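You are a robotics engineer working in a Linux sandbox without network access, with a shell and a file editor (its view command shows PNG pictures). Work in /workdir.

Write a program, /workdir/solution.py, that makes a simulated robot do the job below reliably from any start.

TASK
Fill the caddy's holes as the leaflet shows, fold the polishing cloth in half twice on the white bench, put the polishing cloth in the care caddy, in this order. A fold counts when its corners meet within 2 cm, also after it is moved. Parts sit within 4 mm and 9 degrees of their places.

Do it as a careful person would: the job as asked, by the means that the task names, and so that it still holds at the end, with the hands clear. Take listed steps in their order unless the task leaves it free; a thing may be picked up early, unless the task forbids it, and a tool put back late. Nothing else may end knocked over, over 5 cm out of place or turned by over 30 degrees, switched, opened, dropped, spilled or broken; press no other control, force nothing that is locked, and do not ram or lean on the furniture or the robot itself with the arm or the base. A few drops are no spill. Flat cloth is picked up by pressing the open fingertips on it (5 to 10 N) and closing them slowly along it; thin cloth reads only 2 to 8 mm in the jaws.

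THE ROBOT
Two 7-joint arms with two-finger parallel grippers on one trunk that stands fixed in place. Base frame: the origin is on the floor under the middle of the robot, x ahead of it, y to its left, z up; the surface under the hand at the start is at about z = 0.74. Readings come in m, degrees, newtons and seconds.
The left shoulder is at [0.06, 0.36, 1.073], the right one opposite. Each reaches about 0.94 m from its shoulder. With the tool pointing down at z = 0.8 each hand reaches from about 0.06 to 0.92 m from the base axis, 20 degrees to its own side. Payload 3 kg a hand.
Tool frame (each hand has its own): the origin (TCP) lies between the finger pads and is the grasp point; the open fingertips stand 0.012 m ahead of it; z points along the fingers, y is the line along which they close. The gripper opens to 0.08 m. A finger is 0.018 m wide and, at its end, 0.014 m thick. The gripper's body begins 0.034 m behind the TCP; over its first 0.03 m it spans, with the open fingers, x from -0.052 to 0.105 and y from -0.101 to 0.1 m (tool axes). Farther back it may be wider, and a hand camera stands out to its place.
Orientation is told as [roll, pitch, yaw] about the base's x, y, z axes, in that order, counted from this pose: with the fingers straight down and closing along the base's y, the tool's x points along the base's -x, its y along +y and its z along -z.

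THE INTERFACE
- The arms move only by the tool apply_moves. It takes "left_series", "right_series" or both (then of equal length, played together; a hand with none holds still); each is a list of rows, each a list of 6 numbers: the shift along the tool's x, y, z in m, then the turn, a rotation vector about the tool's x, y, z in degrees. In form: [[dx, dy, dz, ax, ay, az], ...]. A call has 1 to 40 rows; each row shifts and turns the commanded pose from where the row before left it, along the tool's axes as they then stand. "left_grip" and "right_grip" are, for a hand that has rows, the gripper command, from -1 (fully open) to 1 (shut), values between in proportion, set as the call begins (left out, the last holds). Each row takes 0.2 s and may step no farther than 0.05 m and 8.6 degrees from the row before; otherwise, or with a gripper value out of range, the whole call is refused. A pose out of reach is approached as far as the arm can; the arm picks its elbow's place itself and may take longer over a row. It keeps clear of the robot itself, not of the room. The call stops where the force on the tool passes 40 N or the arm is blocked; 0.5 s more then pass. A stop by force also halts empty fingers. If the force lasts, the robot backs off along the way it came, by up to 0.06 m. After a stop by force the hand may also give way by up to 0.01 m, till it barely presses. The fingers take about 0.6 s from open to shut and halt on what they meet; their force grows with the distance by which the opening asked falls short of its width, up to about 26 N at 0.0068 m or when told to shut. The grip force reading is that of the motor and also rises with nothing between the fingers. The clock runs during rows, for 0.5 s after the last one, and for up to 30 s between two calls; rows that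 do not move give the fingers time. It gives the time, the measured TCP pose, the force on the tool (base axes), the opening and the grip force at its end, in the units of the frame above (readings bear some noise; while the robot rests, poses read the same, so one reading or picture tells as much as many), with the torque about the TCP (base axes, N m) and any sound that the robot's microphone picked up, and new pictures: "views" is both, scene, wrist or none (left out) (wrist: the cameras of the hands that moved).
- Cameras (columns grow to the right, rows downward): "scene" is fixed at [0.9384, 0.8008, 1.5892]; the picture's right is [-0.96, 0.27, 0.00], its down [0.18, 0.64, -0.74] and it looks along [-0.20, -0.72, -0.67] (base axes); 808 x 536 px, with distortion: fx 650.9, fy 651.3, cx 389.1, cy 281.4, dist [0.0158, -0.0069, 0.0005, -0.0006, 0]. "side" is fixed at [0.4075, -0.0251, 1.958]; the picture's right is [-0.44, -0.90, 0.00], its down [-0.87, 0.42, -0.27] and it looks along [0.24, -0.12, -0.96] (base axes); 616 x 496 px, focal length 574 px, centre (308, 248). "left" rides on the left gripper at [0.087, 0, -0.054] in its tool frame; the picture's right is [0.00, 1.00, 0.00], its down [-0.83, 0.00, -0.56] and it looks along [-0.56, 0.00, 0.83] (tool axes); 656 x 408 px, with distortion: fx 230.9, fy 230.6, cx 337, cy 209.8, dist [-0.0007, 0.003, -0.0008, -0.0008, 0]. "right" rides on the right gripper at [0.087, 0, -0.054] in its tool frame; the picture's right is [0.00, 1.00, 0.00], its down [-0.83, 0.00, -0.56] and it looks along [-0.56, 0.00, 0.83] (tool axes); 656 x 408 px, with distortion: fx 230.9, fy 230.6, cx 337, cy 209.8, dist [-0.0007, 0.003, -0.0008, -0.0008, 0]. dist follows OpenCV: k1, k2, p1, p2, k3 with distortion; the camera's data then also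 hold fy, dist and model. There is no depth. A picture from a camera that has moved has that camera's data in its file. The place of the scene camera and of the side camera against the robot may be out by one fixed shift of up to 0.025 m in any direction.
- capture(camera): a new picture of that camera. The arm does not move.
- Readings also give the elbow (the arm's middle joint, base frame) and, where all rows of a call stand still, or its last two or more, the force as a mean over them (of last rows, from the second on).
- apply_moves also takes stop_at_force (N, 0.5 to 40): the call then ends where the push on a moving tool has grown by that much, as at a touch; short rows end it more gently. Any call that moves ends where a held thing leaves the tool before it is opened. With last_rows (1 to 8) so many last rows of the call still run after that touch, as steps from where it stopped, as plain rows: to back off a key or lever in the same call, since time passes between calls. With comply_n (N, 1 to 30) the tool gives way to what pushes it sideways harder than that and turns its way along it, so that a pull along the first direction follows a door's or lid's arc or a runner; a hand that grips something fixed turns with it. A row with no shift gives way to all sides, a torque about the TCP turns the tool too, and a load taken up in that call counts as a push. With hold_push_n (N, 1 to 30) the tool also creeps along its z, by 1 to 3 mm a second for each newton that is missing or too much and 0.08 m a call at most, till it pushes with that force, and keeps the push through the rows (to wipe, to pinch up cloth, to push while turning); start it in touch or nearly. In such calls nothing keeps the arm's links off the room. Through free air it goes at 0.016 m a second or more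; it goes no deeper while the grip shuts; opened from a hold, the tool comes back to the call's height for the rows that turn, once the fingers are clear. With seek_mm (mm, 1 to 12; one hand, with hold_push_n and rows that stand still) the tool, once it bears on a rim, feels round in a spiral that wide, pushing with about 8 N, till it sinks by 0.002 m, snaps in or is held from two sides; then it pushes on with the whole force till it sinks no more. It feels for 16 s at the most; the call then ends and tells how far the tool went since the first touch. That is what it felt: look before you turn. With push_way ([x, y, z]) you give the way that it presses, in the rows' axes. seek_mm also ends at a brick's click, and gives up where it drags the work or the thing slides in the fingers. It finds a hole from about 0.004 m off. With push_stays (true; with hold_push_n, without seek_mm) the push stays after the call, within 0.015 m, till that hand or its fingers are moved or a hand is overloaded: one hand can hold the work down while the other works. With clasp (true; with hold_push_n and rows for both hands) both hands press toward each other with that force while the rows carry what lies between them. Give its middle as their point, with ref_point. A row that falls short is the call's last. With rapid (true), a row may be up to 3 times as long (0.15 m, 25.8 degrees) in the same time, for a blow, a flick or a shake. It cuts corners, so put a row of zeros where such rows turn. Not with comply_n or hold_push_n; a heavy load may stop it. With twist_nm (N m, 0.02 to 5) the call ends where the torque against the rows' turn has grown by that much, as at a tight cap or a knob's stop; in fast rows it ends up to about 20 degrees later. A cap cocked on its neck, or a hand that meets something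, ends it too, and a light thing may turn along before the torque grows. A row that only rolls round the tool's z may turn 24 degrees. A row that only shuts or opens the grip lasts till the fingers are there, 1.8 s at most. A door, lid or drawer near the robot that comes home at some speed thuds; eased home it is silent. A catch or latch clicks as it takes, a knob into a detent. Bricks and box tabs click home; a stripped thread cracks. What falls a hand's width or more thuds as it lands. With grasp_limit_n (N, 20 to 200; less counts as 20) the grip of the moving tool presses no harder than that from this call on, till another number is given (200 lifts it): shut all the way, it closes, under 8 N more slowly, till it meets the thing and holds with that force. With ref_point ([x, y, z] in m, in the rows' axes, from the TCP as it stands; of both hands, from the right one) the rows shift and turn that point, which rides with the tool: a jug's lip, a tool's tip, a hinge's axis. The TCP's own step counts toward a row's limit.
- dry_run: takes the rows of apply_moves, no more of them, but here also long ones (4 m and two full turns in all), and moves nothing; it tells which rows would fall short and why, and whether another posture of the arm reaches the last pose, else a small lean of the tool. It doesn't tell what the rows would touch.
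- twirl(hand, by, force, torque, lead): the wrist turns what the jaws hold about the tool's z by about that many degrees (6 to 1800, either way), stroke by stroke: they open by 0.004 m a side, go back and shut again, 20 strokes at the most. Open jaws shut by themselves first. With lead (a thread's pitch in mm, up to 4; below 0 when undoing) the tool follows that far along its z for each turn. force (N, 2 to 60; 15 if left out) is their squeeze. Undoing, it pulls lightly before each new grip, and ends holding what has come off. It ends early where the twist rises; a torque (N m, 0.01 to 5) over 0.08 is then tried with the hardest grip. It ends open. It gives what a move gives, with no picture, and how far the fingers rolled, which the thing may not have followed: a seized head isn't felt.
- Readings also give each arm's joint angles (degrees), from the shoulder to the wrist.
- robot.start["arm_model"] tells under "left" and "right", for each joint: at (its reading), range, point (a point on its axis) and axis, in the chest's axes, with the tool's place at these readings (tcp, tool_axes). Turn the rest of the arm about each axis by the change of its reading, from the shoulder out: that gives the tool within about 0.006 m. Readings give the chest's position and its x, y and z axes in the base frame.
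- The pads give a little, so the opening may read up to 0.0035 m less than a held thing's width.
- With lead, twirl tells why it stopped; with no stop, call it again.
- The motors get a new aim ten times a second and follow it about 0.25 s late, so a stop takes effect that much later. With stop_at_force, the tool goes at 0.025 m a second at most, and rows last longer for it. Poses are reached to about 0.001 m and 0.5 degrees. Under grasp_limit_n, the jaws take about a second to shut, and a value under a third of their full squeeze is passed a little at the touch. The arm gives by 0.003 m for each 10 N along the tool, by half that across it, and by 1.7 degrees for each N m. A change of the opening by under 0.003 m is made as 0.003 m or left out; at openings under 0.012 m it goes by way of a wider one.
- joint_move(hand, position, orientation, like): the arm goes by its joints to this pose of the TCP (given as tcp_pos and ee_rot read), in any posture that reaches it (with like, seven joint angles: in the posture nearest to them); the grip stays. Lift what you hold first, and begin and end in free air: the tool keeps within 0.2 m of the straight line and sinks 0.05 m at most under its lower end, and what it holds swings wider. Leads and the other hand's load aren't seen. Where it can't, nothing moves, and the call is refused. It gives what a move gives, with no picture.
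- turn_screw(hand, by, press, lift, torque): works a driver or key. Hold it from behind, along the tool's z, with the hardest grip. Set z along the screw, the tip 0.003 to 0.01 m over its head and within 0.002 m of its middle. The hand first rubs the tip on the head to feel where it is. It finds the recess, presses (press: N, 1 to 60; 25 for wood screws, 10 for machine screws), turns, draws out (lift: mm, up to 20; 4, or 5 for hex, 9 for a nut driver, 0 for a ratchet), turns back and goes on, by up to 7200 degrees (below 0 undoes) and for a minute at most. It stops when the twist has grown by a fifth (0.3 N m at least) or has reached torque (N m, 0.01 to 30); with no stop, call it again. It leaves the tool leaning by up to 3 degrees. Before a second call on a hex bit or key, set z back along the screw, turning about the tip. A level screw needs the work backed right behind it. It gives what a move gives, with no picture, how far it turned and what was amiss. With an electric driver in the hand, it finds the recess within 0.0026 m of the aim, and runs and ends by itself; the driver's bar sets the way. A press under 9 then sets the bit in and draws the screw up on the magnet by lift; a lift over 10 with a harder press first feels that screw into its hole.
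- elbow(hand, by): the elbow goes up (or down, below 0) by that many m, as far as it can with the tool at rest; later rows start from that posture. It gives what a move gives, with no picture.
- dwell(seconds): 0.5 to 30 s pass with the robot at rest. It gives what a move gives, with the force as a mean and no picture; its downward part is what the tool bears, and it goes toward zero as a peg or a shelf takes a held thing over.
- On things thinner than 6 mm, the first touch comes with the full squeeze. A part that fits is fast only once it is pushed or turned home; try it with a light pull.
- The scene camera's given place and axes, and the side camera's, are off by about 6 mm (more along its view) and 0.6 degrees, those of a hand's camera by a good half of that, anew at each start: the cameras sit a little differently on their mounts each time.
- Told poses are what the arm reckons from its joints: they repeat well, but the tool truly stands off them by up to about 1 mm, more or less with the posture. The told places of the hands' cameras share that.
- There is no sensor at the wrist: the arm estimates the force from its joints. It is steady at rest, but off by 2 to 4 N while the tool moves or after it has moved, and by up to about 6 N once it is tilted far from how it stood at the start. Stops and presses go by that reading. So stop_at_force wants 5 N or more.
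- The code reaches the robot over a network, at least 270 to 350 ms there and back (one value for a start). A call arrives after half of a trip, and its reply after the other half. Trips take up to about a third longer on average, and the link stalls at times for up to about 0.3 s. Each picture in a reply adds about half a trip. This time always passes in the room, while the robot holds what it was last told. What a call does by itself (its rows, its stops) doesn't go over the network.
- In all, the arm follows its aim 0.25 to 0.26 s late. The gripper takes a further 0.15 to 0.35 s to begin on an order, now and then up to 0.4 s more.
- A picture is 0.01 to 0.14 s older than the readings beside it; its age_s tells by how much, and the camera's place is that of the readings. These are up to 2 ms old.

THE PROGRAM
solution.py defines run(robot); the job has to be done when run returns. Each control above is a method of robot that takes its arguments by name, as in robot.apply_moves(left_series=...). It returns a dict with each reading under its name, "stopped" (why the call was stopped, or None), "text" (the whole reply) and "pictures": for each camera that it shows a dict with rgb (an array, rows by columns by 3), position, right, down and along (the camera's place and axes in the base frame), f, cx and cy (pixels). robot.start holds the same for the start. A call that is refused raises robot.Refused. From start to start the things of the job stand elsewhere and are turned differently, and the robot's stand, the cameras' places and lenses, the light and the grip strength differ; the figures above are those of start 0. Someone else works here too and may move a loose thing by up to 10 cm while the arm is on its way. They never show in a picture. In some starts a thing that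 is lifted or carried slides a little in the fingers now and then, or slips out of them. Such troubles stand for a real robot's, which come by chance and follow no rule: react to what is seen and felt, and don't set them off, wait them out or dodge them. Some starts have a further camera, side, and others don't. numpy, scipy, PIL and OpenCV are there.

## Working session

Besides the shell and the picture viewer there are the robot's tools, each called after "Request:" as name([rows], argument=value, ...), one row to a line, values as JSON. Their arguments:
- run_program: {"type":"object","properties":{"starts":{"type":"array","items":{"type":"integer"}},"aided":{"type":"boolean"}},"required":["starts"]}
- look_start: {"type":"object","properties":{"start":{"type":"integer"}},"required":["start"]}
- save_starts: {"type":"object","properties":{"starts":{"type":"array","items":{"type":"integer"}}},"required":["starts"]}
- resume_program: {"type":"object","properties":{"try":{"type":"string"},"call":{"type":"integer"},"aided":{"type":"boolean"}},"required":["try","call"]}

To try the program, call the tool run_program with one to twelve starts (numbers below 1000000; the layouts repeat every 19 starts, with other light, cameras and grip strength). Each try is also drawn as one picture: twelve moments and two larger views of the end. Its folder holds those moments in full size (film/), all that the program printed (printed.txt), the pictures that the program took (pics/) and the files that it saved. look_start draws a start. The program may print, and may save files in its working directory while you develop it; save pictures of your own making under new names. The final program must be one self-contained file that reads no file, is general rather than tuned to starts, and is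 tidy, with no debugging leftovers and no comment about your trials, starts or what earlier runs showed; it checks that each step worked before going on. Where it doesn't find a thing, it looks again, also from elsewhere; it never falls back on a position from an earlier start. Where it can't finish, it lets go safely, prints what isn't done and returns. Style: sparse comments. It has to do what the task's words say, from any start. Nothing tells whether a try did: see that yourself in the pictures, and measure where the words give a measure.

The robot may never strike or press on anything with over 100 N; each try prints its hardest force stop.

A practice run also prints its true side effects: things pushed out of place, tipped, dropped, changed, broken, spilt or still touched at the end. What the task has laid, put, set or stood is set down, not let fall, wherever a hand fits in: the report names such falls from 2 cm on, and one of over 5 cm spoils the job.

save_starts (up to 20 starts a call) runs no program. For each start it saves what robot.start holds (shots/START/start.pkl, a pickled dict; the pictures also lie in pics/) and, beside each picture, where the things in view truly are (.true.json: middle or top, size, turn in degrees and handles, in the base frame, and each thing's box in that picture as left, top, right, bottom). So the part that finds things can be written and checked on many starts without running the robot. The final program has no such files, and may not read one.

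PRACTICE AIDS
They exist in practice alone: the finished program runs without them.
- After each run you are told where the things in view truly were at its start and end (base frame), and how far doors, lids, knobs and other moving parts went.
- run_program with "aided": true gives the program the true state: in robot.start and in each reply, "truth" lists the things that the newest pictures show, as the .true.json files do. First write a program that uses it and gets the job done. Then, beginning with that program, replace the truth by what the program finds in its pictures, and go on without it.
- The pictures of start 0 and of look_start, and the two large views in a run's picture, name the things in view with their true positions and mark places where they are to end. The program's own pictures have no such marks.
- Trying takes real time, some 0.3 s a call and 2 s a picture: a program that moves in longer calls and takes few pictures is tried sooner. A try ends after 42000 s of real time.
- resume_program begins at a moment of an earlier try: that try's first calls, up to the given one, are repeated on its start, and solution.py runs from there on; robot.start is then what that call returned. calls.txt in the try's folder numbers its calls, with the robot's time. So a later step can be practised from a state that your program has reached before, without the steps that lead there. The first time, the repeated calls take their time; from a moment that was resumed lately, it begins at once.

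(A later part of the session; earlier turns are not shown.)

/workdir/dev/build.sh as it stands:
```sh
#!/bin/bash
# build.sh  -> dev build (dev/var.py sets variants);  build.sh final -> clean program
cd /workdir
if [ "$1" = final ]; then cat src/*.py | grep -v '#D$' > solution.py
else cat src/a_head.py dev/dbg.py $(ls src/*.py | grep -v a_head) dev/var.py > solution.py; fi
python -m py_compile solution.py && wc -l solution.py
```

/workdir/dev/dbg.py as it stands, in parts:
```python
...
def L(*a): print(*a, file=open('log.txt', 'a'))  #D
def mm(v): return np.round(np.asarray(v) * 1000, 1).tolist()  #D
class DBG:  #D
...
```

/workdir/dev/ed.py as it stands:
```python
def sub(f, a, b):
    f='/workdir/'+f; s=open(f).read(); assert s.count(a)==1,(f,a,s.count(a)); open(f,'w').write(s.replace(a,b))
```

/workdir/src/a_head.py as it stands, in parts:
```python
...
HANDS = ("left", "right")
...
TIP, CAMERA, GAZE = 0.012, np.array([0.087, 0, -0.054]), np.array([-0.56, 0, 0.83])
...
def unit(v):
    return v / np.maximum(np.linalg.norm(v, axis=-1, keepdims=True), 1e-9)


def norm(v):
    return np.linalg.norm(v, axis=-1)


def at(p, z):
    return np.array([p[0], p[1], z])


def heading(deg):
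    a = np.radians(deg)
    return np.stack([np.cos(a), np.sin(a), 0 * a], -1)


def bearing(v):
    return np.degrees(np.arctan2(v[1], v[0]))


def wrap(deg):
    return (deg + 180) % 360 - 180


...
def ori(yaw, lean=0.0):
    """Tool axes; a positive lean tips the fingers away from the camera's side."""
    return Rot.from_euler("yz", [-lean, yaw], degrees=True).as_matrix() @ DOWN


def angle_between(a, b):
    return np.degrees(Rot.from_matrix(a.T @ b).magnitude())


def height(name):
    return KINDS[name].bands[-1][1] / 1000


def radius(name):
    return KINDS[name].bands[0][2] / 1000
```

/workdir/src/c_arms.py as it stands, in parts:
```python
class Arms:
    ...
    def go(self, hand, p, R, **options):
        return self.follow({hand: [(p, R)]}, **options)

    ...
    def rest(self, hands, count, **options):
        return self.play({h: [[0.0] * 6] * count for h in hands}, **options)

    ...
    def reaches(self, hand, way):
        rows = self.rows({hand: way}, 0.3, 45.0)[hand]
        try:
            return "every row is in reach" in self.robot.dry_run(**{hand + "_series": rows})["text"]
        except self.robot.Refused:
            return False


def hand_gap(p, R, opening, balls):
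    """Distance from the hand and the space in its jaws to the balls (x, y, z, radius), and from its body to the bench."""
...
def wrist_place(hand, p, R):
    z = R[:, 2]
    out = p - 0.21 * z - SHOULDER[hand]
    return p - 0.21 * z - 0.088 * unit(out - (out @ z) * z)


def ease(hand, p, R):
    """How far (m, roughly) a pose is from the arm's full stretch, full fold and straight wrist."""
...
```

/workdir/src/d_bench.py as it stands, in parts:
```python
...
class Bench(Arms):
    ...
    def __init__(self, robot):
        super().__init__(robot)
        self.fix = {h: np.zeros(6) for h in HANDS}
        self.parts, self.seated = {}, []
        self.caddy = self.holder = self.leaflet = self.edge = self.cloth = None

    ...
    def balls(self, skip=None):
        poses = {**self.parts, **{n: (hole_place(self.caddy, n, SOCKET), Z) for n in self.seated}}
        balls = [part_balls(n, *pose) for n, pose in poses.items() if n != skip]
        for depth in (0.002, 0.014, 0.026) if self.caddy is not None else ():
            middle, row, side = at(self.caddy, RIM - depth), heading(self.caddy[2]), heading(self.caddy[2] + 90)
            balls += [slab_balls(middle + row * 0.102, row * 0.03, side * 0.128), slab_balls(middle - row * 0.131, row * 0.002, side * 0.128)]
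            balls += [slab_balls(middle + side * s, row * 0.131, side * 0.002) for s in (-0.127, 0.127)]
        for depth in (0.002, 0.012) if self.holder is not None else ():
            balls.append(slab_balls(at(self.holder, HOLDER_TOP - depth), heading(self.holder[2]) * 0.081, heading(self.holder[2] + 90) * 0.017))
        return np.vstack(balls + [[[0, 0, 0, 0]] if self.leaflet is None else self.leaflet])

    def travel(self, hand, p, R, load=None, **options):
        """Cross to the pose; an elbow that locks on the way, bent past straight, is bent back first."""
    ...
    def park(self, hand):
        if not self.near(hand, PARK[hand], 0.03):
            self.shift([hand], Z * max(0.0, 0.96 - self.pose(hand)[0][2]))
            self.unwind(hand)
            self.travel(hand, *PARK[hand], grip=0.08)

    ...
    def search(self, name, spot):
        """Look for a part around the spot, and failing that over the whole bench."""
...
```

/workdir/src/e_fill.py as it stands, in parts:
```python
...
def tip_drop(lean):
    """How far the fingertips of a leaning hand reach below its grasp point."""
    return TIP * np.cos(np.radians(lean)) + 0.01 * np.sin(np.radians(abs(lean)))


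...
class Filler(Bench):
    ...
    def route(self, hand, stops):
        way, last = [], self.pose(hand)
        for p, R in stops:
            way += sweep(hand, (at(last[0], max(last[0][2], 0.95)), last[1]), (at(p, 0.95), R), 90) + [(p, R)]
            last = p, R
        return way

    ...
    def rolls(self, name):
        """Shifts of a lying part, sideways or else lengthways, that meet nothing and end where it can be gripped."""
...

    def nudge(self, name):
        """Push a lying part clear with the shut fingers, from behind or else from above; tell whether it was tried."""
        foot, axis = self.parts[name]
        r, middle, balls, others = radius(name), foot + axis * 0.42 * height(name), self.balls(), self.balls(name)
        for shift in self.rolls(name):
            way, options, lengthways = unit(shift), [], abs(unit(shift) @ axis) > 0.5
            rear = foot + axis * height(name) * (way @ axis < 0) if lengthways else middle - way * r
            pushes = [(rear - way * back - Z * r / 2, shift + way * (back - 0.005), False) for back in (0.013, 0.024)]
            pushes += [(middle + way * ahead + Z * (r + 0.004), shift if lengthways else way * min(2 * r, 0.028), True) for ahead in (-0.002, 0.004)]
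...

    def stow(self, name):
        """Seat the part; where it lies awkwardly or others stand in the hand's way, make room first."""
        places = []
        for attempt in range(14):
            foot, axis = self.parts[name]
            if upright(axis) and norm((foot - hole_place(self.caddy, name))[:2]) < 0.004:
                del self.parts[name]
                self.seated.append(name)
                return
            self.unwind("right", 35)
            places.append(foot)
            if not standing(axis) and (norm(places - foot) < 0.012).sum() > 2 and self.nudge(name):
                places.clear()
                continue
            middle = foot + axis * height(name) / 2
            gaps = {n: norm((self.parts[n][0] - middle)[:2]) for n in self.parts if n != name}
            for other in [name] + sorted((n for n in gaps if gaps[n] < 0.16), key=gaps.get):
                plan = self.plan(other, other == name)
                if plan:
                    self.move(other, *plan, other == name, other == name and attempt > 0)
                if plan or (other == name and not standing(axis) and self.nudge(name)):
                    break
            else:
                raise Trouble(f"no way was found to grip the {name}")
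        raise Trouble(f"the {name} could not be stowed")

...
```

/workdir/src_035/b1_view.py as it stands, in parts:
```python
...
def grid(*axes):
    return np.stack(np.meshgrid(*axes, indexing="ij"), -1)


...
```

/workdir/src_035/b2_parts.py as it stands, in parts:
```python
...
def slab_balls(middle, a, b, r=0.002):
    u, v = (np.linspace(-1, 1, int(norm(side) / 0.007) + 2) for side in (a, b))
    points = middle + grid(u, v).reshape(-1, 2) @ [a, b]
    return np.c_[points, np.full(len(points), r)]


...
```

```bash
cd /workdir; cp -r src src_038; cp dev/var.py dev/var_3051.py; PYTHONPATH=dev python - <<'EOF'
from ed import sub
s=open('src/e_fill.py').read()
a=s.index('    def nudge(self, name):'); b=s.index('    def stow(self, name):')
new='''    def pushes(self, name, shift):
        """Ways to shift a lying part with the shut fingers, from behind or else from above, the best first."""
        foot, axis = self.parts[name]
        r, way, middle = radius(name), unit(shift), foot + axis * 0.42 * height(name)
        balls, others, lengthways, found = self.balls(), self.balls(name), abs(way @ axis) > 0.5, []
        rear = foot + axis * height(name) * (way @ axis < 0) if lengthways else middle - way * r
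        for turn, lean in grid([0, 180, -25, 25, 155, 205, -90, 90], np.arange(-45, 46, 15)).reshape(-1, 2):
            R = ori(bearing(way) + turn, lean)
            half = abs(heading(turn)) @ [0.009, 0.014, 0]
            starts = [(rear - way * (half + back) - Z * r / 2, shift + way * back, False) for back in (0.004, 0.012)]
            # A part rolls on under the fingertips till it comes out behind them.
            starts += [(middle + way * (half - lap) + Z * (r + 0.004), shift if lengthways else way * (2 * lap + 0.004), True)
                       for lap in (0.012, 0.008, 0.005) if R[:, 2] @ way > -0.3]
            for tips, stroke, above in starts:
                p = tips - at(R[:, 2], 0) * TIP + Z * tip_drop(lean)
                gap = min(hand_gap(p + stroke * u, R, 0, others if u else balls) for u in np.linspace(0, 1, 5))
                cost = (0.1 - norm(stroke) / 2) * above + 2e-4 * (abs(lean) + abs(wrap(2 * turn))) - min(gap, 0.008)
                found += [(cost + 0.02 * (h == "left"), h, p, R, stroke, above) for h in HANDS
                          if gap > 0.0005 and min(ease(h, p + Z * z, R) for z in (0, 0.1)) > 0.002
                          and norm(balls[:, :3] - wrist_place(h, p, R)).min() > 0.1]
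        return [way[1:] for way in sorted(found, key=lambda f: f[0])]

    def nudge(self, name):
        """Push a lying part clear in a way that has not failed yet; tell whether there was one."""
        foot, axis = self.parts[name]
        for shift in self.rolls(name):
            untried = [way for way in self.pushes(name, shift)
                       if not any(norm(way[1] - p) < 0.004 and angle_between(way[2], R) < 20 for p, R in self.pushed)]
            for hand, p, R, stroke, above in untried[:10]:
                if not self.reaches(hand, self.route(hand, [(p, R), (p + stroke, R)])):
                    continue
                DBG.tag = 'nudge ' + name; L('# nudge', name, hand, mm(shift), mm(stroke), above, np.round(R[:, 2], 2))  #D
                self.pushed.append((p, R))
                self.park("left" if hand == "right" else "right")
                if self.travel(hand, p + Z * 0.08, R, grip=0.0) and self.go(hand, p, R, step=0.01, stop_at_force=8):
                    if above:
                        self.rest([hand], 5, hold_push_n=5)
                    self.shift([hand], stroke, step=0.004, **({"hold_push_n": 5} if above else {"stop_at_force": 10}))
                self.shift([hand], Z * 0.08, step=0.02)
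                self.rest([hand], 1, grip=0.08)
                self.search(name, foot + axis * height(name) / 2 + stroke)
                return True
        return False

'''
open('src/e_fill.py','w').write(s[:a]+new+s[b:])
sub('src/d_bench.py','self.parts, self.seated = {}, []','self.parts, self.seated, self.pushed = {}, [], []')
sub('src/d_bench.py','slab_balls(middle - row * 0.131, row * 0.002, side * 0.128)]','slab_balls(middle - row * 0.132, row * 0.001, side * 0.128)]')
EOF
printf '\n\nPARTS, CLOTH, DROP, FAIL = True, True, {}, {}\nVAR = [{}]\n' > dev/var.py; dev/build.sh; time python dev/case.py 037:3051:brush:1 037:3051:brush:2; cat dev/resume.py; cat runs/038*/log.txt | grep -E "nudge|locate|!!|plan" | cut -c1-200 | head -60
```

```text
1622 solution.py
037:3051:brush:1 21 [0.726, -0.329, 0.753] 90 local [-0.123 -0.04 ] holder [0.468, -0.072, 0.75] [ 0.468 -0.072 -1.   ]
    #   up brush ([-25.6, -28.6, 44.2], 90) 1.0 0.22
    #   askew brush ([-0.8, 0.3, 1.3], 90) 0.0 0.61
    # locate brush ([-0.8, 0.3, 1.3], 90) 0.0 0.61
    # plan brush right -70 roll 0 77.5 0.022 0.043 [ 0.5268 -0.2243  0.748 ]
    # nudge brush right [-34.8, 19.7, 0.0] [-12.2, 6.9, 0.0] True [ 0.  0. -1.]
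    nudge True
037:3051:brush:2 25 [0.723, -0.327, 0.753] 90 local [-0.119 -0.04 ] holder [0.468, -0.072, 0.75] [ 0.468 -0.072 -1.   ]
    #   up brush ([-21.8, -34.3, 44.2], 90) 1.0 0.24
    #   askew brush ([-0.0, 0.1, -0.3], 90) 0.0 0.62
    # locate brush ([-0.0, 0.1, -0.3], 90) 0.0 0.62
    # plan brush right -78 roll 0 77.4 0.037 0.023 [ 0.5268 -0.2243  0.748 ]
    # nudge brush right [-35.2, 19.0, 0.0] [-12.3, 6.7, 0.0] True [ 0.  0. -1.]
    nudge True
# resume.py RUN START part|cloth-step -> dev/var.py with what the program knew (from that try's own survey pictures)
import sys; sys.path.insert(0,'/workdir/dev')
from case import *
run,s,key=sys.argv[1:4]; r=pics(run,s); j=m.Filler(F(int(s))); m.L=lambda *a:None
V=[view(j,x) for x in r[:6]]; j.find_caddy(V,m.rough_caddy(V,m.KINDS),True); j.leaflet=m.find_leaflet(V); j.edge=m.find_edge(V); j.locate(V,m.BENCH_BOX,list(m.KINDS))
a,b=j.parts['marker'][0],j.parts['brush'][0]; j.holder=np.r_[(.75*a+.25*b)[:2],m.bearing(b-a)]; j.cloth=m.rough_cloth(V); N=list(m.KINDS)
k=next((i for i,n in enumerate(N) if n.startswith(key)),6); j.seated=N[:k]; j.parts={n:j.parts[n] for n in N[k:]}
S={q:getattr(j,q) for q in 'fix caddy leaflet edge holder cloth seated parts'.split()}
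open('/workdir/dev/var.py','w').write(f'''

PARTS, CLOTH, DROP, FAIL = True, {k==6}, {{}}, {{}}
VAR = [{{}}]
_S = pickle.loads({pickle.dumps(S)!r})
def _fill(job):
    job.__dict__.update(_S)
    if {'search' in sys.argv}: job.rest(['right'], 1, grip=0.035); job.shift(['right'], Z * 0.05); job.search({N[min(k,5)]!r}, job.pose('right')[0])
    job.survey = lambda: None; stow = job.stow; job.stow = lambda n: n in job.seated or stow(n); _real(job)
_real = Filler.fill; Filler.fill = _fill
''')
# locate brush ([0.9, -0.2, -1.0], 90) 0.0 0.71
# locate brush ([0.0, 0.3, -0.4], 90) 0.0 0.63
# plan brush right -78 roll 0 61.9 0.023 0.024 [ 0.5273 -0.2239  0.748 ]
# nudge brush right [-35.1, 19.2, 0.0] [-12.1, 6.6, 0.0] True [ 0.62 -0.34 -0.71]
  nudge brush r [0.711, -0.3299, 0.8589] [-0.2, 45.0, 151.1] F [2.8, -0.6, 1.4] w 0.0 208.1 J [28, 34, -29, 113, -96, 10, -50]  
  nudge brush r [0.7116, -0.3304, 0.7796] [-0.2, 45.0, 151.1] F [-1.4, -1.8, 1.1] w 0.0 212.2 J [25, 44, -25, 106, -110, 11, -33]  
  nudge brush r [0.7147, -0.3317, 0.7756] [-0.2, 45.0, 151.1] F [0.6, -1.2, 1.4] w 0.0 214.0 J [24, 45, -24, 105, -110, 11, -32]  
  nudge brush r [0.7066, -0.3274, 0.771] [-0.2, 45.0, 151.1] F [-1.9, -0.9, 1.0] w 0.0 215.6 J [25, 45, -24, 106, -112, 12, -30]  
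!! short nudge brush [([4.0, -2.3, -4.6], 0)]
  nudge brush r [0.7058, -0.3273, 0.85] [-0.2, 44.9, 151.2] F [1.4, -0.5, 0.8] w 0.0 217.3 J [27, 34, -28, 113, -99, 10, -47]  
  nudge brush r [0.7061, -0.3273, 0.8503] [0.1, 44.8, 151.4] F [1.2, -0.9, 1.7] w 0.08 218.9 J [27, 34, -28, 113, -98, 11, -48]  
# locate brush ([0.0, 0.3, -0.8], 90) 0.0 0.65
# locate brush ([-0.0, 0.4, -0.8], 90) 0.0 0.63
# plan brush right -70 roll 0 77.5 0.018 0.042 [ 0.5262 -0.2234  0.748 ]
# nudge brush right [-35.0, 19.3, 0.0] [-12.1, 6.7, 0.0] True [ 0.62 -0.34 -0.71]
  nudge brush r [0.7114, -0.3301, 0.8589] [0.4, 44.9, 151.4] F [-0.2, -2.1, 1.8] w 0.0 261.9 J [54, 49, -58, 119, -56, -9, -74]  
  nudge brush r [0.715, -0.33, 0.7888] [-0.6, 45.7, 150.6] F [-0.2, 0.3, 0.3] w 0.0 266.2 J [55, 66, -60, 115, -48, -18, -68] !! stopped in row 9 (right hand): the arm was blocked (forearm on somethin
  nudge brush r [0.7145, -0.3299, 0.8676] [-0.5, 45.6, 150.8] F [0.9, 0.7, 2.6] w 0.0 267.8 J [54, 49, -59, 119, -56, -10, -73]  
  nudge brush r [0.7147, -0.33, 0.868] [-0.6, 45.6, 150.6] F [0.8, 0.6, 2.2] w 0.08 269.5 J [54, 49, -59, 119, -56, -10, -73]  
# locate brush ([-0.0, 0.5, -0.5], 90) 0.0 0.64
# locate brush ([-0.4, 0.5, 0.1], 90) 0.0 0.64
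# plan brush right -70 roll 0 77.5 0.021 0.042 [ 0.526  -0.2234  0.748 ]
# nudge brush right [-35.0, 19.3, 0.0] [-12.1, 6.7, 0.0] True [ 0.62 -0.34 -0.71]
  nudge brush r [0.7105, -0.3296, 0.8603] [0.0, 44.7, 151.2] F [3.0, -1.2, -1.1] w 0.0 312.3 J [55, 48, -54, 125, -16, -11, -111]  
  nudge brush r [0.713, -0.3299, 0.829] [-0.8, 45.2, 150.6] F [1.4, -2.4, 1.9] w 0.0 314.8 J [54, 54, -52, 123, -14, -14, -109] !! stopped in row 5 (right hand): the arm was blocked (forearm on someth
  nudge brush r [0.7118, -0.33, 0.909] [-1.0, 45.4, 150.5] F [0.3, 0.3, -0.5] w 0.0 316.4 J [58, 42, -57, 127, -19, -8, -112]  
  nudge brush r [0.7119, -0.33, 0.909] [-1.0, 45.4, 150.4] F [0.2, 0.1, -0.3] w 0.0796 318.1 J [58, 42, -57, 127, -19, -8, -112]  
# locate brush ([-0.4, 0.1, -0.4], 90) 0.0 0.64
# locate brush ([-0.3, 0.4, 0.1], 90) 0.0 0.62
# plan brush right -70 roll 0 77.5 0.018 0.042 [ 0.5264 -0.2231  0.748 ]
# nudge brush right [-34.9, 19.5, 0.0] [-12.1, 6.7, 0.0] True [ 0.62 -0.34 -0.71]
  nudge brush r [0.7105, -0.3293, 0.8592] [0.3, 45.0, 151.2] F [2.9, 1.5, 0.9] w 0.0 373.2 J [10, 30, -8, 114, -100, 19, -53]  
  nudge brush r [0.7111, -0.3298, 0.78] [-0.3, 45.3, 150.7] F [1.4, -1.1, 1.4] w 0.0 377.2 J [8, 41, -5, 108, -112, 22, -40]  
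  nudge brush r [0.7161, -0.3322, 0.7738] [-0.3, 45.2, 150.7] F [1.4, 1.1, 0.7] w 0.0 379.1 J [7, 42, -5, 107, -112, 21, -40]  
  nudge brush r [0.7087, -0.3285, 0.7698] [-0.2, 45.3, 150.8] F [1.6, 1.0, 0.6] w 0.0 380.8 J [8, 42, -5, 108, -113, 22, -38]  
!! short nudge brush [([4.7, -3.0, -4.0], 0)]
  nudge brush r [0.7078, -0.3287, 0.8496] [-0.3, 45.2, 150.8] F [1.6, -0.5, 1.3] w 0.0 382.4 J [8, 31, -6, 114, -103, 20, -50]  
  nudge brush r [0.708, -0.3288, 0.8495] [-0.3, 45.2, 150.7] F [1.5, -0.4, 1.2] w 0.08 384.1 J [8, 31, -6, 114, -103, 20, -50]  
# locate brush ([0.3, 0.3, -0.9], 90) 0.0 0.65
# locate brush ([-0.1, 0.5, -0.7], 90) 0.0 0.62
# plan brush right -78 roll 0 61.9 0.021 0.023 [ 0.5269 -0.2236  0.748 ]
# nudge brush right [-35.1, 19.2, 0.0] [-12.1, 6.6, 0.0] True [ 0.62 -0.34 -0.71]
  nudge brush r [0.7107, -0.3295, 0.8589] [-0.4, 44.9, 150.7] F [1.6, 0.0, 1.7] w 0.0 427.3 J [25, 33, -25, 113, -97, 12, -50]  
  nudge brush r [0.711, -0.3294, 0.7786] [-0.4, 44.9, 151.2] F [0.9, 0.4, 1.1] w 0.0 431.4 J [22, 44, -22, 106, -111, 12, -33]  
  nudge brush r [0.716, -0.3322, 0.7733] [0.0, 45.3, 151.5] F [1.5, 0.1, 3.8] w 0.0 433.2 J [22, 45, -22, 105, -111, 13, -33]  
  nudge brush r [0.7078, -0.3273, 0.7693] [0.0, 45.3, 151.5] F [1.4, -0.1, 3.4] w 0.0 434.9 J [22, 44, -21, 106, -112, 14, -31]  
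!! short nudge brush [([3.9, -1.7, -4.0], 0)]
  nudge brush r [0.7075, -0.3278, 0.8487] [0.1, 45.2, 151.6] F [0.8, -0.8, 2.0] w 0.0 436.5 J [24, 34, -24, 113, -100, 12, -47]  
  nudge brush r [0.7076, -0.3277, 0.8486] [0.1, 45.2, 151.5] F [0.8, -1.0, 2.3] w 0.08 438.4 J [24, 34, -24, 113, -100, 12, -47]  
# locate brush ([0.6, 0.3, -1.0], 90) 0.0 0.71
# locate brush ([0.2, 0.2, -0.3], 90) 0.0 0.7
# plan brush right -78 roll 0 77.4 0.039 0.022 [ 0.526  -0.2231  0.748 ]
# nudge brush right [-35.2, 19.0, 0.0] [-12.1, 6.6, 0.0] True [ 0.  0. -1.]
  nudge brush r [0.711, -0.3298, 0.8558] [0.0, -0.4, 151.7] F [2.2, 2.7, 2.5] w 0.0 480.7 J [-2, 34, 5, 104, -4, 43, -147]  
  nudge brush r [0.7114, -0.3301, 0.7755] [0.0, 0.2, 151.7] F [2.0, 2.4, 0.9] w 0.0 484.8 J [-1, 43, 3, 102, -4, 35, -146]  
  nudge brush r [0.7127, -0.3305, 0.7729] [-0.1, 0.4, 151.7] F [-0.3, 0.5, 4.3] w 0.0 486.6 J [-1, 43, 3, 102, -4, 35, -146]  
  nudge brush r [0.7007, -0.3235, 0.7719] [-0.1, 0.4, 151.7] F [0.8, 1.5, 4.6] w 0.0 488.3 J [0, 42, 4, 105, -4, 33, -146]  
  nudge brush r [0.7002, -0.3238, 0.8502] [0.0, 0.3, 151.7] F [-1.0, 0.9, 1.9] w 0.0 490.0 J [-1, 33, 5, 107, -4, 40, -146]  
  nudge brush r [0.7003, -0.3239, 0.8502] [0.0, 0.2, 151.7] F [-1.2, 1.1, 1.8] w 0.0796 491.8 J [-1, 33, 5, 107, -4, 40, -146]  
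# locate brush ([0.2, -0.0, -1.0], 90) 0.0 0.74
real	0m18.290s
user	0m18.497s
sys	0m0.309s
```

```bash
cd /workdir; cat dev/dbg.py
```

```text
import os, pickle, time, traceback  #D
np.set_printoptions(precision=4, suppress=True, linewidth=200)  #D
def L(*a): print(*a, file=open('log.txt', 'a'))  #D
def mm(v): return np.round(np.asarray(v) * 1000, 1).tolist()  #D
class DBG:  #D
    T = {}; rec = []; tag = ''  #D
    @staticmethod  #D
    def see(r):  #D
        for t in r.get('truth') or []: DBG.T[t['name'] + ('T' if 'top' in t else '')] = t  #D
        if r.get('pictures'):  #D
            DBG.rec.append({'tag': DBG.tag, 'truth': dict(DBG.T), 'seen': [t['name'] for t in r.get('truth') or []], 'pics': {c: {k: v for k, v in p.items() if k != 'rgb'} for c, p in r['pictures'].items()}, **{k: v for k, v in r.items() if k.startswith(('left_', 'right_'))}})  #D
            pickle.dump(DBG.rec, open('rec.pkl', 'wb'))  #D
    @staticmethod  #D
    def call(r, rows):  #D
        DBG.see(r)  #D
        for h in rows: L(' ', DBG.tag, h[0], r[h + '_tcp_pos'], r[h + '_ee_rot'], 'F', r[h + '_contact_force'], 'w', r[h + '_grip_width'], r['clock'], 'J', np.round(r[h + '_joint angles']).astype(int).tolist(), '!! ' + r['stopped'] if r['stopped'] else '', [l for l in r['text'].split('\n') if 'sound' in l or 'heard' in l] or '')  #D
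    @staticmethod  #D
    def true(name): return next(t for n, t in DBG.T.items() if all(w in n for w in name.split()) and ('holder' in name or 'holder' not in n) and 'centre' in t)  #D
    @staticmethod  #D
    def part(tag, name, foot, axis, q):  #D
        try: t = DBG.true(name); e = mm(foot + axis * height(name) / 2 - t['centre']), t['tilt']  #D
        except Exception: e = foot  #D
        L('#', tag, name, e, None if axis is None else round(axis[2], 2), round(q, 2))  #D
    @staticmethod  #D
    def hole(name, p):  #D
        if DBG.T: t = DBG.true('caddy'); L('# hole', name, mm((p - hole_place((*t['centre'][:2], t['yaw'] + 90), name))[:2]))  #D
    @staticmethod  #D
    def place(name, p):  #D
        if DBG.T and p is not None: t = DBG.true(name); p = mm(p[:2] - t['centre'][:2]), round((p[2] - t['yaw']) % 180 - 90, 1)  #D
        L('# place', DBG.tag, name, p, round(float(DBG.box), 2))  #D
    @staticmethod  #D
    def edge(): return DBG.T['white benchT']['top'][0] - .35 if DBG.T else 0  #D
    @staticmethod  #D
    def cloth(tag, seen=None, origin=None):  #D
        mi = lambda v: str(np.round(np.asarray(v) * 1000).astype(int).tolist()).replace(' ', '')  #D
        T = DBG.T.get('polishing cloth')  #D
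        if not T: return L('##', tag, '' if seen is None else mi(seen[:, :2]))  #D
        C = np.array(T['own_corners']); D = max(norm(a - c) for a in C for c in C)  #D
        if tag == 'flat': return L('## flat', mi((seen - C)[:, :2]))  #D
        if tag == 'strip': return L('## strip near', mi(C[[1, 2]] - seen[0]), 'far', mi(C[[0, 3]] - seen[3]), 'over', mi(DBG.edge() - C[[1, 2], 0]), 'seen', mi((seen - seen[0])[1:, :2]), mi(seen[0, 1]))  #D
        L('##', tag, mi(C - (at(C[3], .741) if origin is None else origin)), T['top_z'], T['lies_open'], 'D', mi(D))  #D
    @staticmethod  #D
    def peek(job, hands):  #D
        if DBG.T: job.rest(hands, 1, views='wrist')  #D
    @staticmethod  #D
    def begin(job, steps):  #D
        no = int(os.getcwd().split('start')[-1]); V = VAR[no % len(VAR)]; globals().update(V); L(V)  #D
        real, left = job.has_cloth, dict(FAIL)  #D
        def has_cloth(hands, layers):  #D
            if DBG.tag == 'scoop' and layers in left:  #D
                left[layers] -= 1  #D
                if left[layers] == 0: L('# note retry exercised', layers); return False  #D
            return real(hands, layers)  #D
        job.has_cloth = has_cloth  #D
        DBG.tag = 'start'; DBG.see(job.robot.start); DBG.tag = 'survey'  #D
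        if not CLOTH: return steps[:1]  #D
        return steps if PARTS else [('look', job.survey)] + steps[1:]  #D
    @staticmethod  #D
    def drop(job, hand, name, p, R, load):  #D
        if name not in DROP: return  #D
        share = DROP.pop(name); here, B = job.pose(hand); q = at(here + (p - here) * share, p[2]); rng = np.random.default_rng(int(q[0] * 1e5))  #D
        while not clear(q, B, load, job.balls(name)): q = q + Z * 0.01  #D
        job.travel(hand, q, B, load); B = about(heading(rng.uniform(0, 360)), 24) @ B; job.go(hand, q, B)  #D
        job.rest([hand], 1, grip=0.06); job.shift([hand], Z * 0.08); job.rest([hand], 1, grip=0.0); L('# DROPPED', name, q)  #D
```

```bash
cd /workdir; (time timeout 560 python dev/mc2.py 90 1) > v/mc_a.txt 2>&1 & cd /workdir; (time timeout 560 python dev/mc2.py 90 2) > v/mc_b.txt 2>&1; wait; cat v/mc_a.txt v/mc_b.txt
```

```text
5 brush False nohand [ 0.647 -0.112  0.747] -9 [0.029 0.165] -9
9 brush True nohand [ 0.539 -0.316  0.753] -177 [0.061 0.058] 89
[(('bench', 'aside'), 1), (('bench', 'hole'), 1), (('bench', 'hole+roll'), 5), (('bench', 'nohand'), 1), (('bench', 'press'), 5), (('bench', 'push'), 1), (('bench', 'relay'), 3), (('bench', 'relay+roll'), 6), (('bench', 'stand'), 1), (('bench', 'stand+roll'), 2), (('tray', 'hole'), 18), (('tray', 'hole+roll'), 13), (('tray', 'nohand'), 1), (('tray', 'press'), 14), (('tray', 'push'), 5), (('tray', 'relay'), 5), (('tray', 'relay+roll'), 3), (('tray', 'stand'), 3), (('tray', 'stand+roll'), 2)] 7.215047836303711

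real	2m0.808s
user	1m57.884s
sys	0m1.850s
2 oil bottle False noroll [ 0.74  -0.154  0.757] 126 [0.175 0.102] 125
[(('bench', 'aside'), 2), (('bench', 'hole'), 8), (('bench', 'hole+roll'), 4), (('bench', 'noroll'), 1), (('bench', 'press'), 7), (('bench', 'push'), 2), (('bench', 'relay'), 3), (('bench', 'relay+roll'), 1), (('tray', 'hole'), 22), (('tray', 'hole+roll'), 10), (('tray', 'press'), 13), (('tray', 'push'), 5), (('tray', 'relay'), 7), (('tray', 'relay+roll'), 1), (('tray', 'stand'), 3), (('tray', 'stand+roll'), 1)] 4.218108177185059

real	2m23.177s
user	2m19.688s
sys	0m2.392s
```

```bash
cd /workdir; grep -n "def pushes\|self.pushed" src/*.py; python dev/resume.py 037 3051 brush search; dev/build.sh; sed -n 50,58p runs/037_start3051/calls.txt | cut -c1-160
```

```text
src/d_bench.py:23:        self.parts, self.seated, self.pushed = {}, [], []
src/e_fill.py:265:    def pushes(self, name, shift):
src/e_fill.py:292:                       if not any(norm(way[1] - p) < 0.004 and angle_between(way[2], R) < 20 for p, R in self.pushed)]
src/e_fill.py:297:                self.pushed.append((p, R))
1628 solution.py
50 155.9 s apply_moves
51 157.3 s apply_moves
52 158.8 s apply_moves
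53 159.2 s dry_run
54 163.1 s apply_moves
55 165.0 s apply_moves
56 166.5 s apply_moves
57 167.7 s apply_moves
58 173.4 s apply_moves
```

Request:
resume_program(try="037_start3051", call=55, aided=true)

```text
start 3051: the program ran to its end; ended at 265 s after 34 calls; force stops 0; side effects: none; picture: runs/039_start3051/film.png
truly, at the start (base frame, m): care caddy middle [0.601, -0.304, 0.758], turned 61.0 degrees; polish bottle middle [0.65, -0.037, 0.798], turned 97.0 degrees; oil bottle middle [0.759, -0.04, 0.791], turned 121.0 degrees; yellow wax crayon middle [0.749, 0.025, 0.776], turned -169.0 degrees; touch-up marker middle [0.447, -0.072, 0.794], turned -91.0 degrees; red wax crayon middle [0.592, -0.094, 0.776], turned -167.0 degrees; stencil brush middle [0.531, -0.073, 0.797], turned -91.0 degrees; polishing cloth middle [0.576, 0.149, 0.74], its own corners [[0.41, 0.296, 0.741], [0.429, -0.006, 0.741], [0.732, 0.007, 0.741], [0.714, 0.309, 0.741]], 100% lying open; white bench top [0.71, -0.015, 0.74], turned -90.0 degrees; care caddy top [0.627, -0.318, 0.746], turned 61.0 degrees; marker holder middle [0.468, -0.072, 0.75], turned -91.0 degrees
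truly, at the end (base frame, m): care caddy middle [0.601, -0.304, 0.758], turned 61.0 degrees; polish bottle middle [0.464, -0.341, 0.806], turned 71.0 degrees; oil bottle middle [0.489, -0.291, 0.799], turned 68.0 degrees; yellow wax crayon middle [0.563, -0.158, 0.784], turned 116.0 degrees; touch-up marker middle [0.51, -0.255, 0.796], turned -65.0 degrees; red wax crayon middle [0.544, -0.191, 0.784], turned 175.0 degrees; stencil brush middle [0.527, -0.223, 0.799], turned -75.0 degrees; polishing cloth middle [0.576, 0.149, 0.74], its own corners [[0.41, 0.296, 0.741], [0.429, -0.006, 0.741], [0.732, 0.007, 0.741], [0.714, 0.309, 0.741]], 100% lying open; white bench top [0.71, -0.015, 0.74], turned -90.0 degrees; care caddy top [0.627, -0.318, 0.746], turned 61.0 degrees; leg foot middle [0.75, 0.62, 0.773], turned -90.0 degrees; leg foot middle [0.75, 0.71, 0.773], turned -90.0 degrees
```

```bash
cd /workdir; grep -E "^#|!!" runs/039*/log.txt | cut -c1-200 | head -50; cat runs/039*/calls.txt | sed -n 52,70p
```

```text
# seated 183 polish bottle ([0.8, -0.2, 0.5], 0) 1.0 0
# seated 183 oil bottle ([2.0, -1.8, 0.0], 0) 1.0 0
# seated 183 marker ([1.0, -0.9, 0.0], 0) 1.0 0
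# seated 183 brush ([1.1, -0.3, 0.1], 0) 1.0 0
# plan red crayon right -36 roll 0 54.6 0.049 0.044 [ 0.5453 -0.1926  0.748 ]
# hover red crayon ([0.6, -0.2, 0.0], 0) 1.0 0.58
# spot [75.0, -60.0, 60.0] 2
# held (1.0, np.float64(-1.1), 0, 0.45, 0.41) red crayon ([-0.1, -0.2, -0.8], 0) 1.0 0
# hole red crayon [-0.5, 0.6]
  in r [0.5448, -0.192, 0.8026] [0.1, 36.1, 64.3] F [1.7, 1.5, 0.5] w 0.0184 209.9 J [24, 34, 2, 111, -24, 67, -22] !! stopped in row 16 (right hand): the force on the tool changed by as much as was a
# probe 0 0 0.0
# seated 213 red crayon ([0.0, -0.6, 0.0], 0) 1.0 0
# plan yellow crayon right -24 roll 0 54.0 0.049 0.044 [ 0.5623 -0.1588  0.748 ]
# hover yellow crayon ([0.2, -0.2, 0.0], 0) 1.0 0.59
# spot [75.0, -60.0, 60.0] 2
# held (0.0, np.float64(0.0), 0, 0.39, 0.39) yellow crayon ([-0.0, -0.4, -0.4], 1) 1.0 0
# hole yellow crayon [-1.5, 1.1]
  in r [0.5631, -0.1588, 0.802] [-0.1, 24.0, 76.8] F [0.7, 0.5, 0.1] w 0.0186 240.6 J [21, 32, 5, 115, -27, 52, -30] !! stopped in row 16 (right hand): the force on the tool changed by as much as was 
# probe 0 0 -0.0
# seated 244 yellow crayon ([-0.6, -0.8, 0.0], 0) 1.0 0
# place filled caddy ([3.5, 2.5], np.float64(2.0)) 0.89
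# place filled holder ([0.3, 0.5], np.float64(-0.2)) 0.82
## clock 265.2
52 158.8 s apply_moves
53 159.2 s dry_run
54 163.1 s apply_moves
55 166.1 s apply_moves
56 167.5 s apply_moves
57 168.8 s apply_moves
58 174.2 s apply_moves
59 178.5 s apply_moves
60 182.8 s apply_moves
61 185.8 s dry_run
62 189.7 s apply_moves
63 194.8 s apply_moves
64 196.3 s apply_moves
65 197.7 s apply_moves
66 198.1 s dry_run
67 201.5 s apply_moves
68 204.2 s apply_moves
69 205.9 s apply_moves
70 209.9 s apply_moves
```

```bash
cd /workdir; ls runs/ | grep -E "^03[89]"; sed -n 50,62p runs/038*/calls.txt; head -12 runs/038*/log.txt | cut -c1-220; echo; head -12 runs/039*/log.txt | cut -c1-220; echo; grep -n "brush" runs/037_start3051/log.txt | cut -c1-230 | head -24
```

```text
038_start3051
039_start3051
50 155.9 s apply_moves
51 157.3 s apply_moves
52 158.8 s apply_moves
53 159.2 s dry_run
54 163.1 s apply_moves
55 165.0 s apply_moves
56 166.5 s apply_moves
57 167.7 s apply_moves
58 173.2 s apply_moves
59 177.5 s apply_moves
60 181.8 s apply_moves
61 191.3 s apply_moves
62 195.6 s apply_moves
{}
  survey r [0.5523, -0.2486, 0.8882] [-0.3, 11.8, 61.2] F [1.1, 2.5, 1.2] w 0.035 166.5 J [4, 13, 11, 130, -16, 46, -35]  
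  survey r [0.5518, -0.249, 0.9383] [-0.3, 11.8, 61.2] F [-1.2, 0.8, 3.1] w 0.035 167.7 J [3, 7, 12, 129, -13, 52, -37]  
  search brush r [0.5194, -0.21, 0.9806] [-0.1, 5.0, -49.9] F [1.2, 1.9, 1.0] w 0.0796 173.2 J [6, -3, 11, 136, 7, 49, 62]  
  search brush r [0.514, -0.2814, 0.9803] [-0.2, 4.9, 39.9] F [-0.4, 2.5, 1.5] w 0.0796 177.5 J [5, -6, 5, 139, -3, 51, -28]  
  search brush r [0.5835, -0.2864, 0.9792] [0.2, 4.9, 129.7] F [1.1, 1.1, 1.6] w 0.0796 181.8 J [5, 2, 4, 131, -6, 45, -116]  
#   up brush ([7.4, 10.9, 44.2], 90) 1.0 0.22
#   askew brush ([0.9, -0.2, -1.0], 90) 0.0 0.71
# locate brush ([0.9, -0.2, -1.0], 90) 0.0 0.71
  search brush r [0.6954, -0.291, 0.9413] [0.0, 5.1, -49.7] F [1.1, 1.8, 2.5] w 0.0796 191.3 J [15, 26, -11, 103, 11, 56, 48]  
  search brush r [0.6879, -0.3615, 0.9391] [-0.2, 4.9, 40.1] F [2.3, 2.2, 0.5] w 0.0796 195.6 J [2, 24, -2, 105, -3, 55, -38]  
  search brush r [0.7594, -0.3676, 0.9407] [-0.1, 5.1, 129.7] F [0.5, 2.7, 1.3] w 0.0796 199.9 J [-10, 33, 12, 93, -13, 52, -122]  

{}
  survey r [0.5276, -0.2235, 0.8783] [0.3, 11.9, 61.4] F [1.8, 1.3, 1.1] w 0.0352 167.5 J [6, 12, 12, 133, -15, 45, -32]  
  survey r [0.527, -0.2246, 0.9287] [0.2, 11.8, 61.4] F [-1.3, 2.0, 1.3] w 0.0352 168.8 J [5, 6, 13, 132, -12, 51, -35]  
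  search brush r [0.4947, -0.1863, 0.98] [0.1, 5.1, -50.0] F [-0.3, 2.5, 3.4] w 0.08 174.2 J [6, -6, 14, 139, 8, 48, 65]  
  search brush r [0.4888, -0.2567, 0.9799] [-0.1, 5.1, 40.0] F [0.1, 0.8, 0.1] w 0.08 178.5 J [8, -9, 6, 142, -2, 51, -25]  
  search brush r [0.5594, -0.2629, 0.9803] [-0.1, 5.0, 130.2] F [1.1, 1.3, 3.0] w 0.08 182.8 J [10, -1, 2, 135, -6, 44, -114]  
# seated 183 polish bottle ([0.8, -0.2, 0.5], 0) 1.0 0
# seated 183 oil bottle ([2.0, -1.8, 0.0], 0) 1.0 0
# seated 183 marker ([1.0, -0.9, 0.0], 0) 1.0 0
# seated 183 brush ([1.1, -0.3, 0.1], 0) 1.0 0
# plan red crayon right -36 roll 0 54.6 0.049 0.044 [ 0.5453 -0.1926  0.748 ]
  hover red crayon r [0.593, -0.0938, 0.8946] [0.1, 36.1, 81.3] F [1.4, 1.3, 0.9] w 0.0354 189.7 J [30, 35, 5, 94, -28, 79, -34]  

12:# locate brush ([0.3, 0.1, 0.1], 0) 1.0 0.67
70:# plan brush right -12 roll 0 78.8 0.049 0.049 [ 0.5272 -0.2238  0.748 ]
71:  hover brush r [0.5303, -0.0727, 0.8942] [-0.1, 12.2, 36.4] F [2.4, 1.2, 0.9] w 0.03 152.1 J [17, 21, 16, 117, -8, 55, 1]  
72:# hover brush ([0.3, -0.2, 0.1], 0) 1.0 0.55
73:  down brush r [0.5306, -0.0725, 0.8258] [-0.1, 12.2, 36.4] F [-0.5, 2.2, -0.1] w 0.03 155.9 J [18, 29, 14, 117, -11, 48, 3]  
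74:  down brush r [0.5307, -0.0726, 0.8259] [-0.1, 12.2, 36.4] F [-0.5, 2.1, 0.3] w 0.0142 157.3 J [18, 29, 14, 117, -11, 48, 3]  
75:  carry brush r [0.5311, -0.073, 0.8603] [0.0, 12.2, 36.4] F [0.6, 0.6, -1.0] w 0.0142 158.8 J [17, 25, 15, 117, -9, 52, 2]  
77:  carry brush r [0.6024, -0.2987, 0.8862] [-0.1, 11.9, 61.2] F [2.0, 1.6, 2.1] w 0.0142 163.1 J [0, 19, 8, 122, -17, 48, -41]  
78:# held (1.0, np.float64(0.0), 0, 0.5, 0.46) brush ([-0.5, -0.7, 0.5], 0) 1.0 0
79:# hole brush [-0.3, 0.6]
81:  up brush r [0.5521, -0.2485, 0.8885] [-0.3, 11.8, 61.2] F [1.1, 2.5, 1.2] w 0.03 166.5 J [4, 13, 11, 130, -16, 46, -35]  
82:  up brush r [0.5521, -0.2488, 0.9192] [-0.3, 11.8, 61.2] F [-1.2, 1.4, 3.6] w 0.03 167.7 J [4, 10, 12, 130, -14, 50, -36]  
83:  search brush r [0.5195, -0.2099, 0.9798] [-0.1, 4.8, -50.0] F [1.6, 1.6, 0.5] w 0.0796 173.4 J [6, -3, 10, 136, 6, 49, 62]  
84:  search brush r [0.5136, -0.2801, 0.9795] [0.1, 4.9, 39.8] F [-0.6, 1.1, 2.2] w 0.0796 177.6 J [6, -6, 5, 139, -2, 51, -28]  
85:  search brush r [0.5847, -0.2869, 0.9801] [0.1, 4.7, 130.0] F [1.3, 0.8, 1.1] w 0.0796 181.9 J [6, 3, 3, 130, -6, 45, -117]  
86:#   up brush ([7.0, 10.9, 44.2], 90) 1.0 0.23
87:#   askew brush ([-0.9, 0.2, 1.7], 90) 0.0 0.7
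88:# locate brush ([-0.9, 0.2, 1.7], 90) 0.0 0.7
89:  search brush r [0.6927, -0.2903, 0.9402] [0.0, 4.7, -49.5] F [1.0, 1.5, 3.0] w 0.0796 191.3 J [16, 25, -12, 104, 11, 55, 48]  
90:  search brush r [0.6862, -0.3607, 0.9401] [0.2, 4.8, 39.5] F [1.7, 1.9, 0.4] w 0.0796 195.6 J [2, 24, -2, 105, -3, 55, -37]  
91:  search brush r [0.7576, -0.367, 0.9399] [0.2, 5.0, 130.0] F [0.4, 3.0, 1.5] w 0.0796 199.9 J [-10, 33, 12, 93, -13, 53, -122]  
92:#   up brush ([-24.9, -27.5, 44.2], 90) 1.0 0.23
93:#   askew brush ([-0.2, 0.3, -0.6], 90) 0.0 0.63
94:# locate brush ([-0.2, 0.3, -0.6], 90) 0.0 0.63
```

```bash
cd /workdir; cat > dev/var.py <<'EOF'


PARTS, CLOTH, DROP, FAIL = True, False, {}, {}
VAR = [{'DROP': {'brush': 1.0, 'yellow crayon': 1.0}}, {'DROP': {'marker': 1.0, 'red crayon': 1.0}}, {'DROP': {'brush': 0.9, 'marker': 0.9}}]
EOF
dev/build.sh
```

```text
1622 solution.py
```

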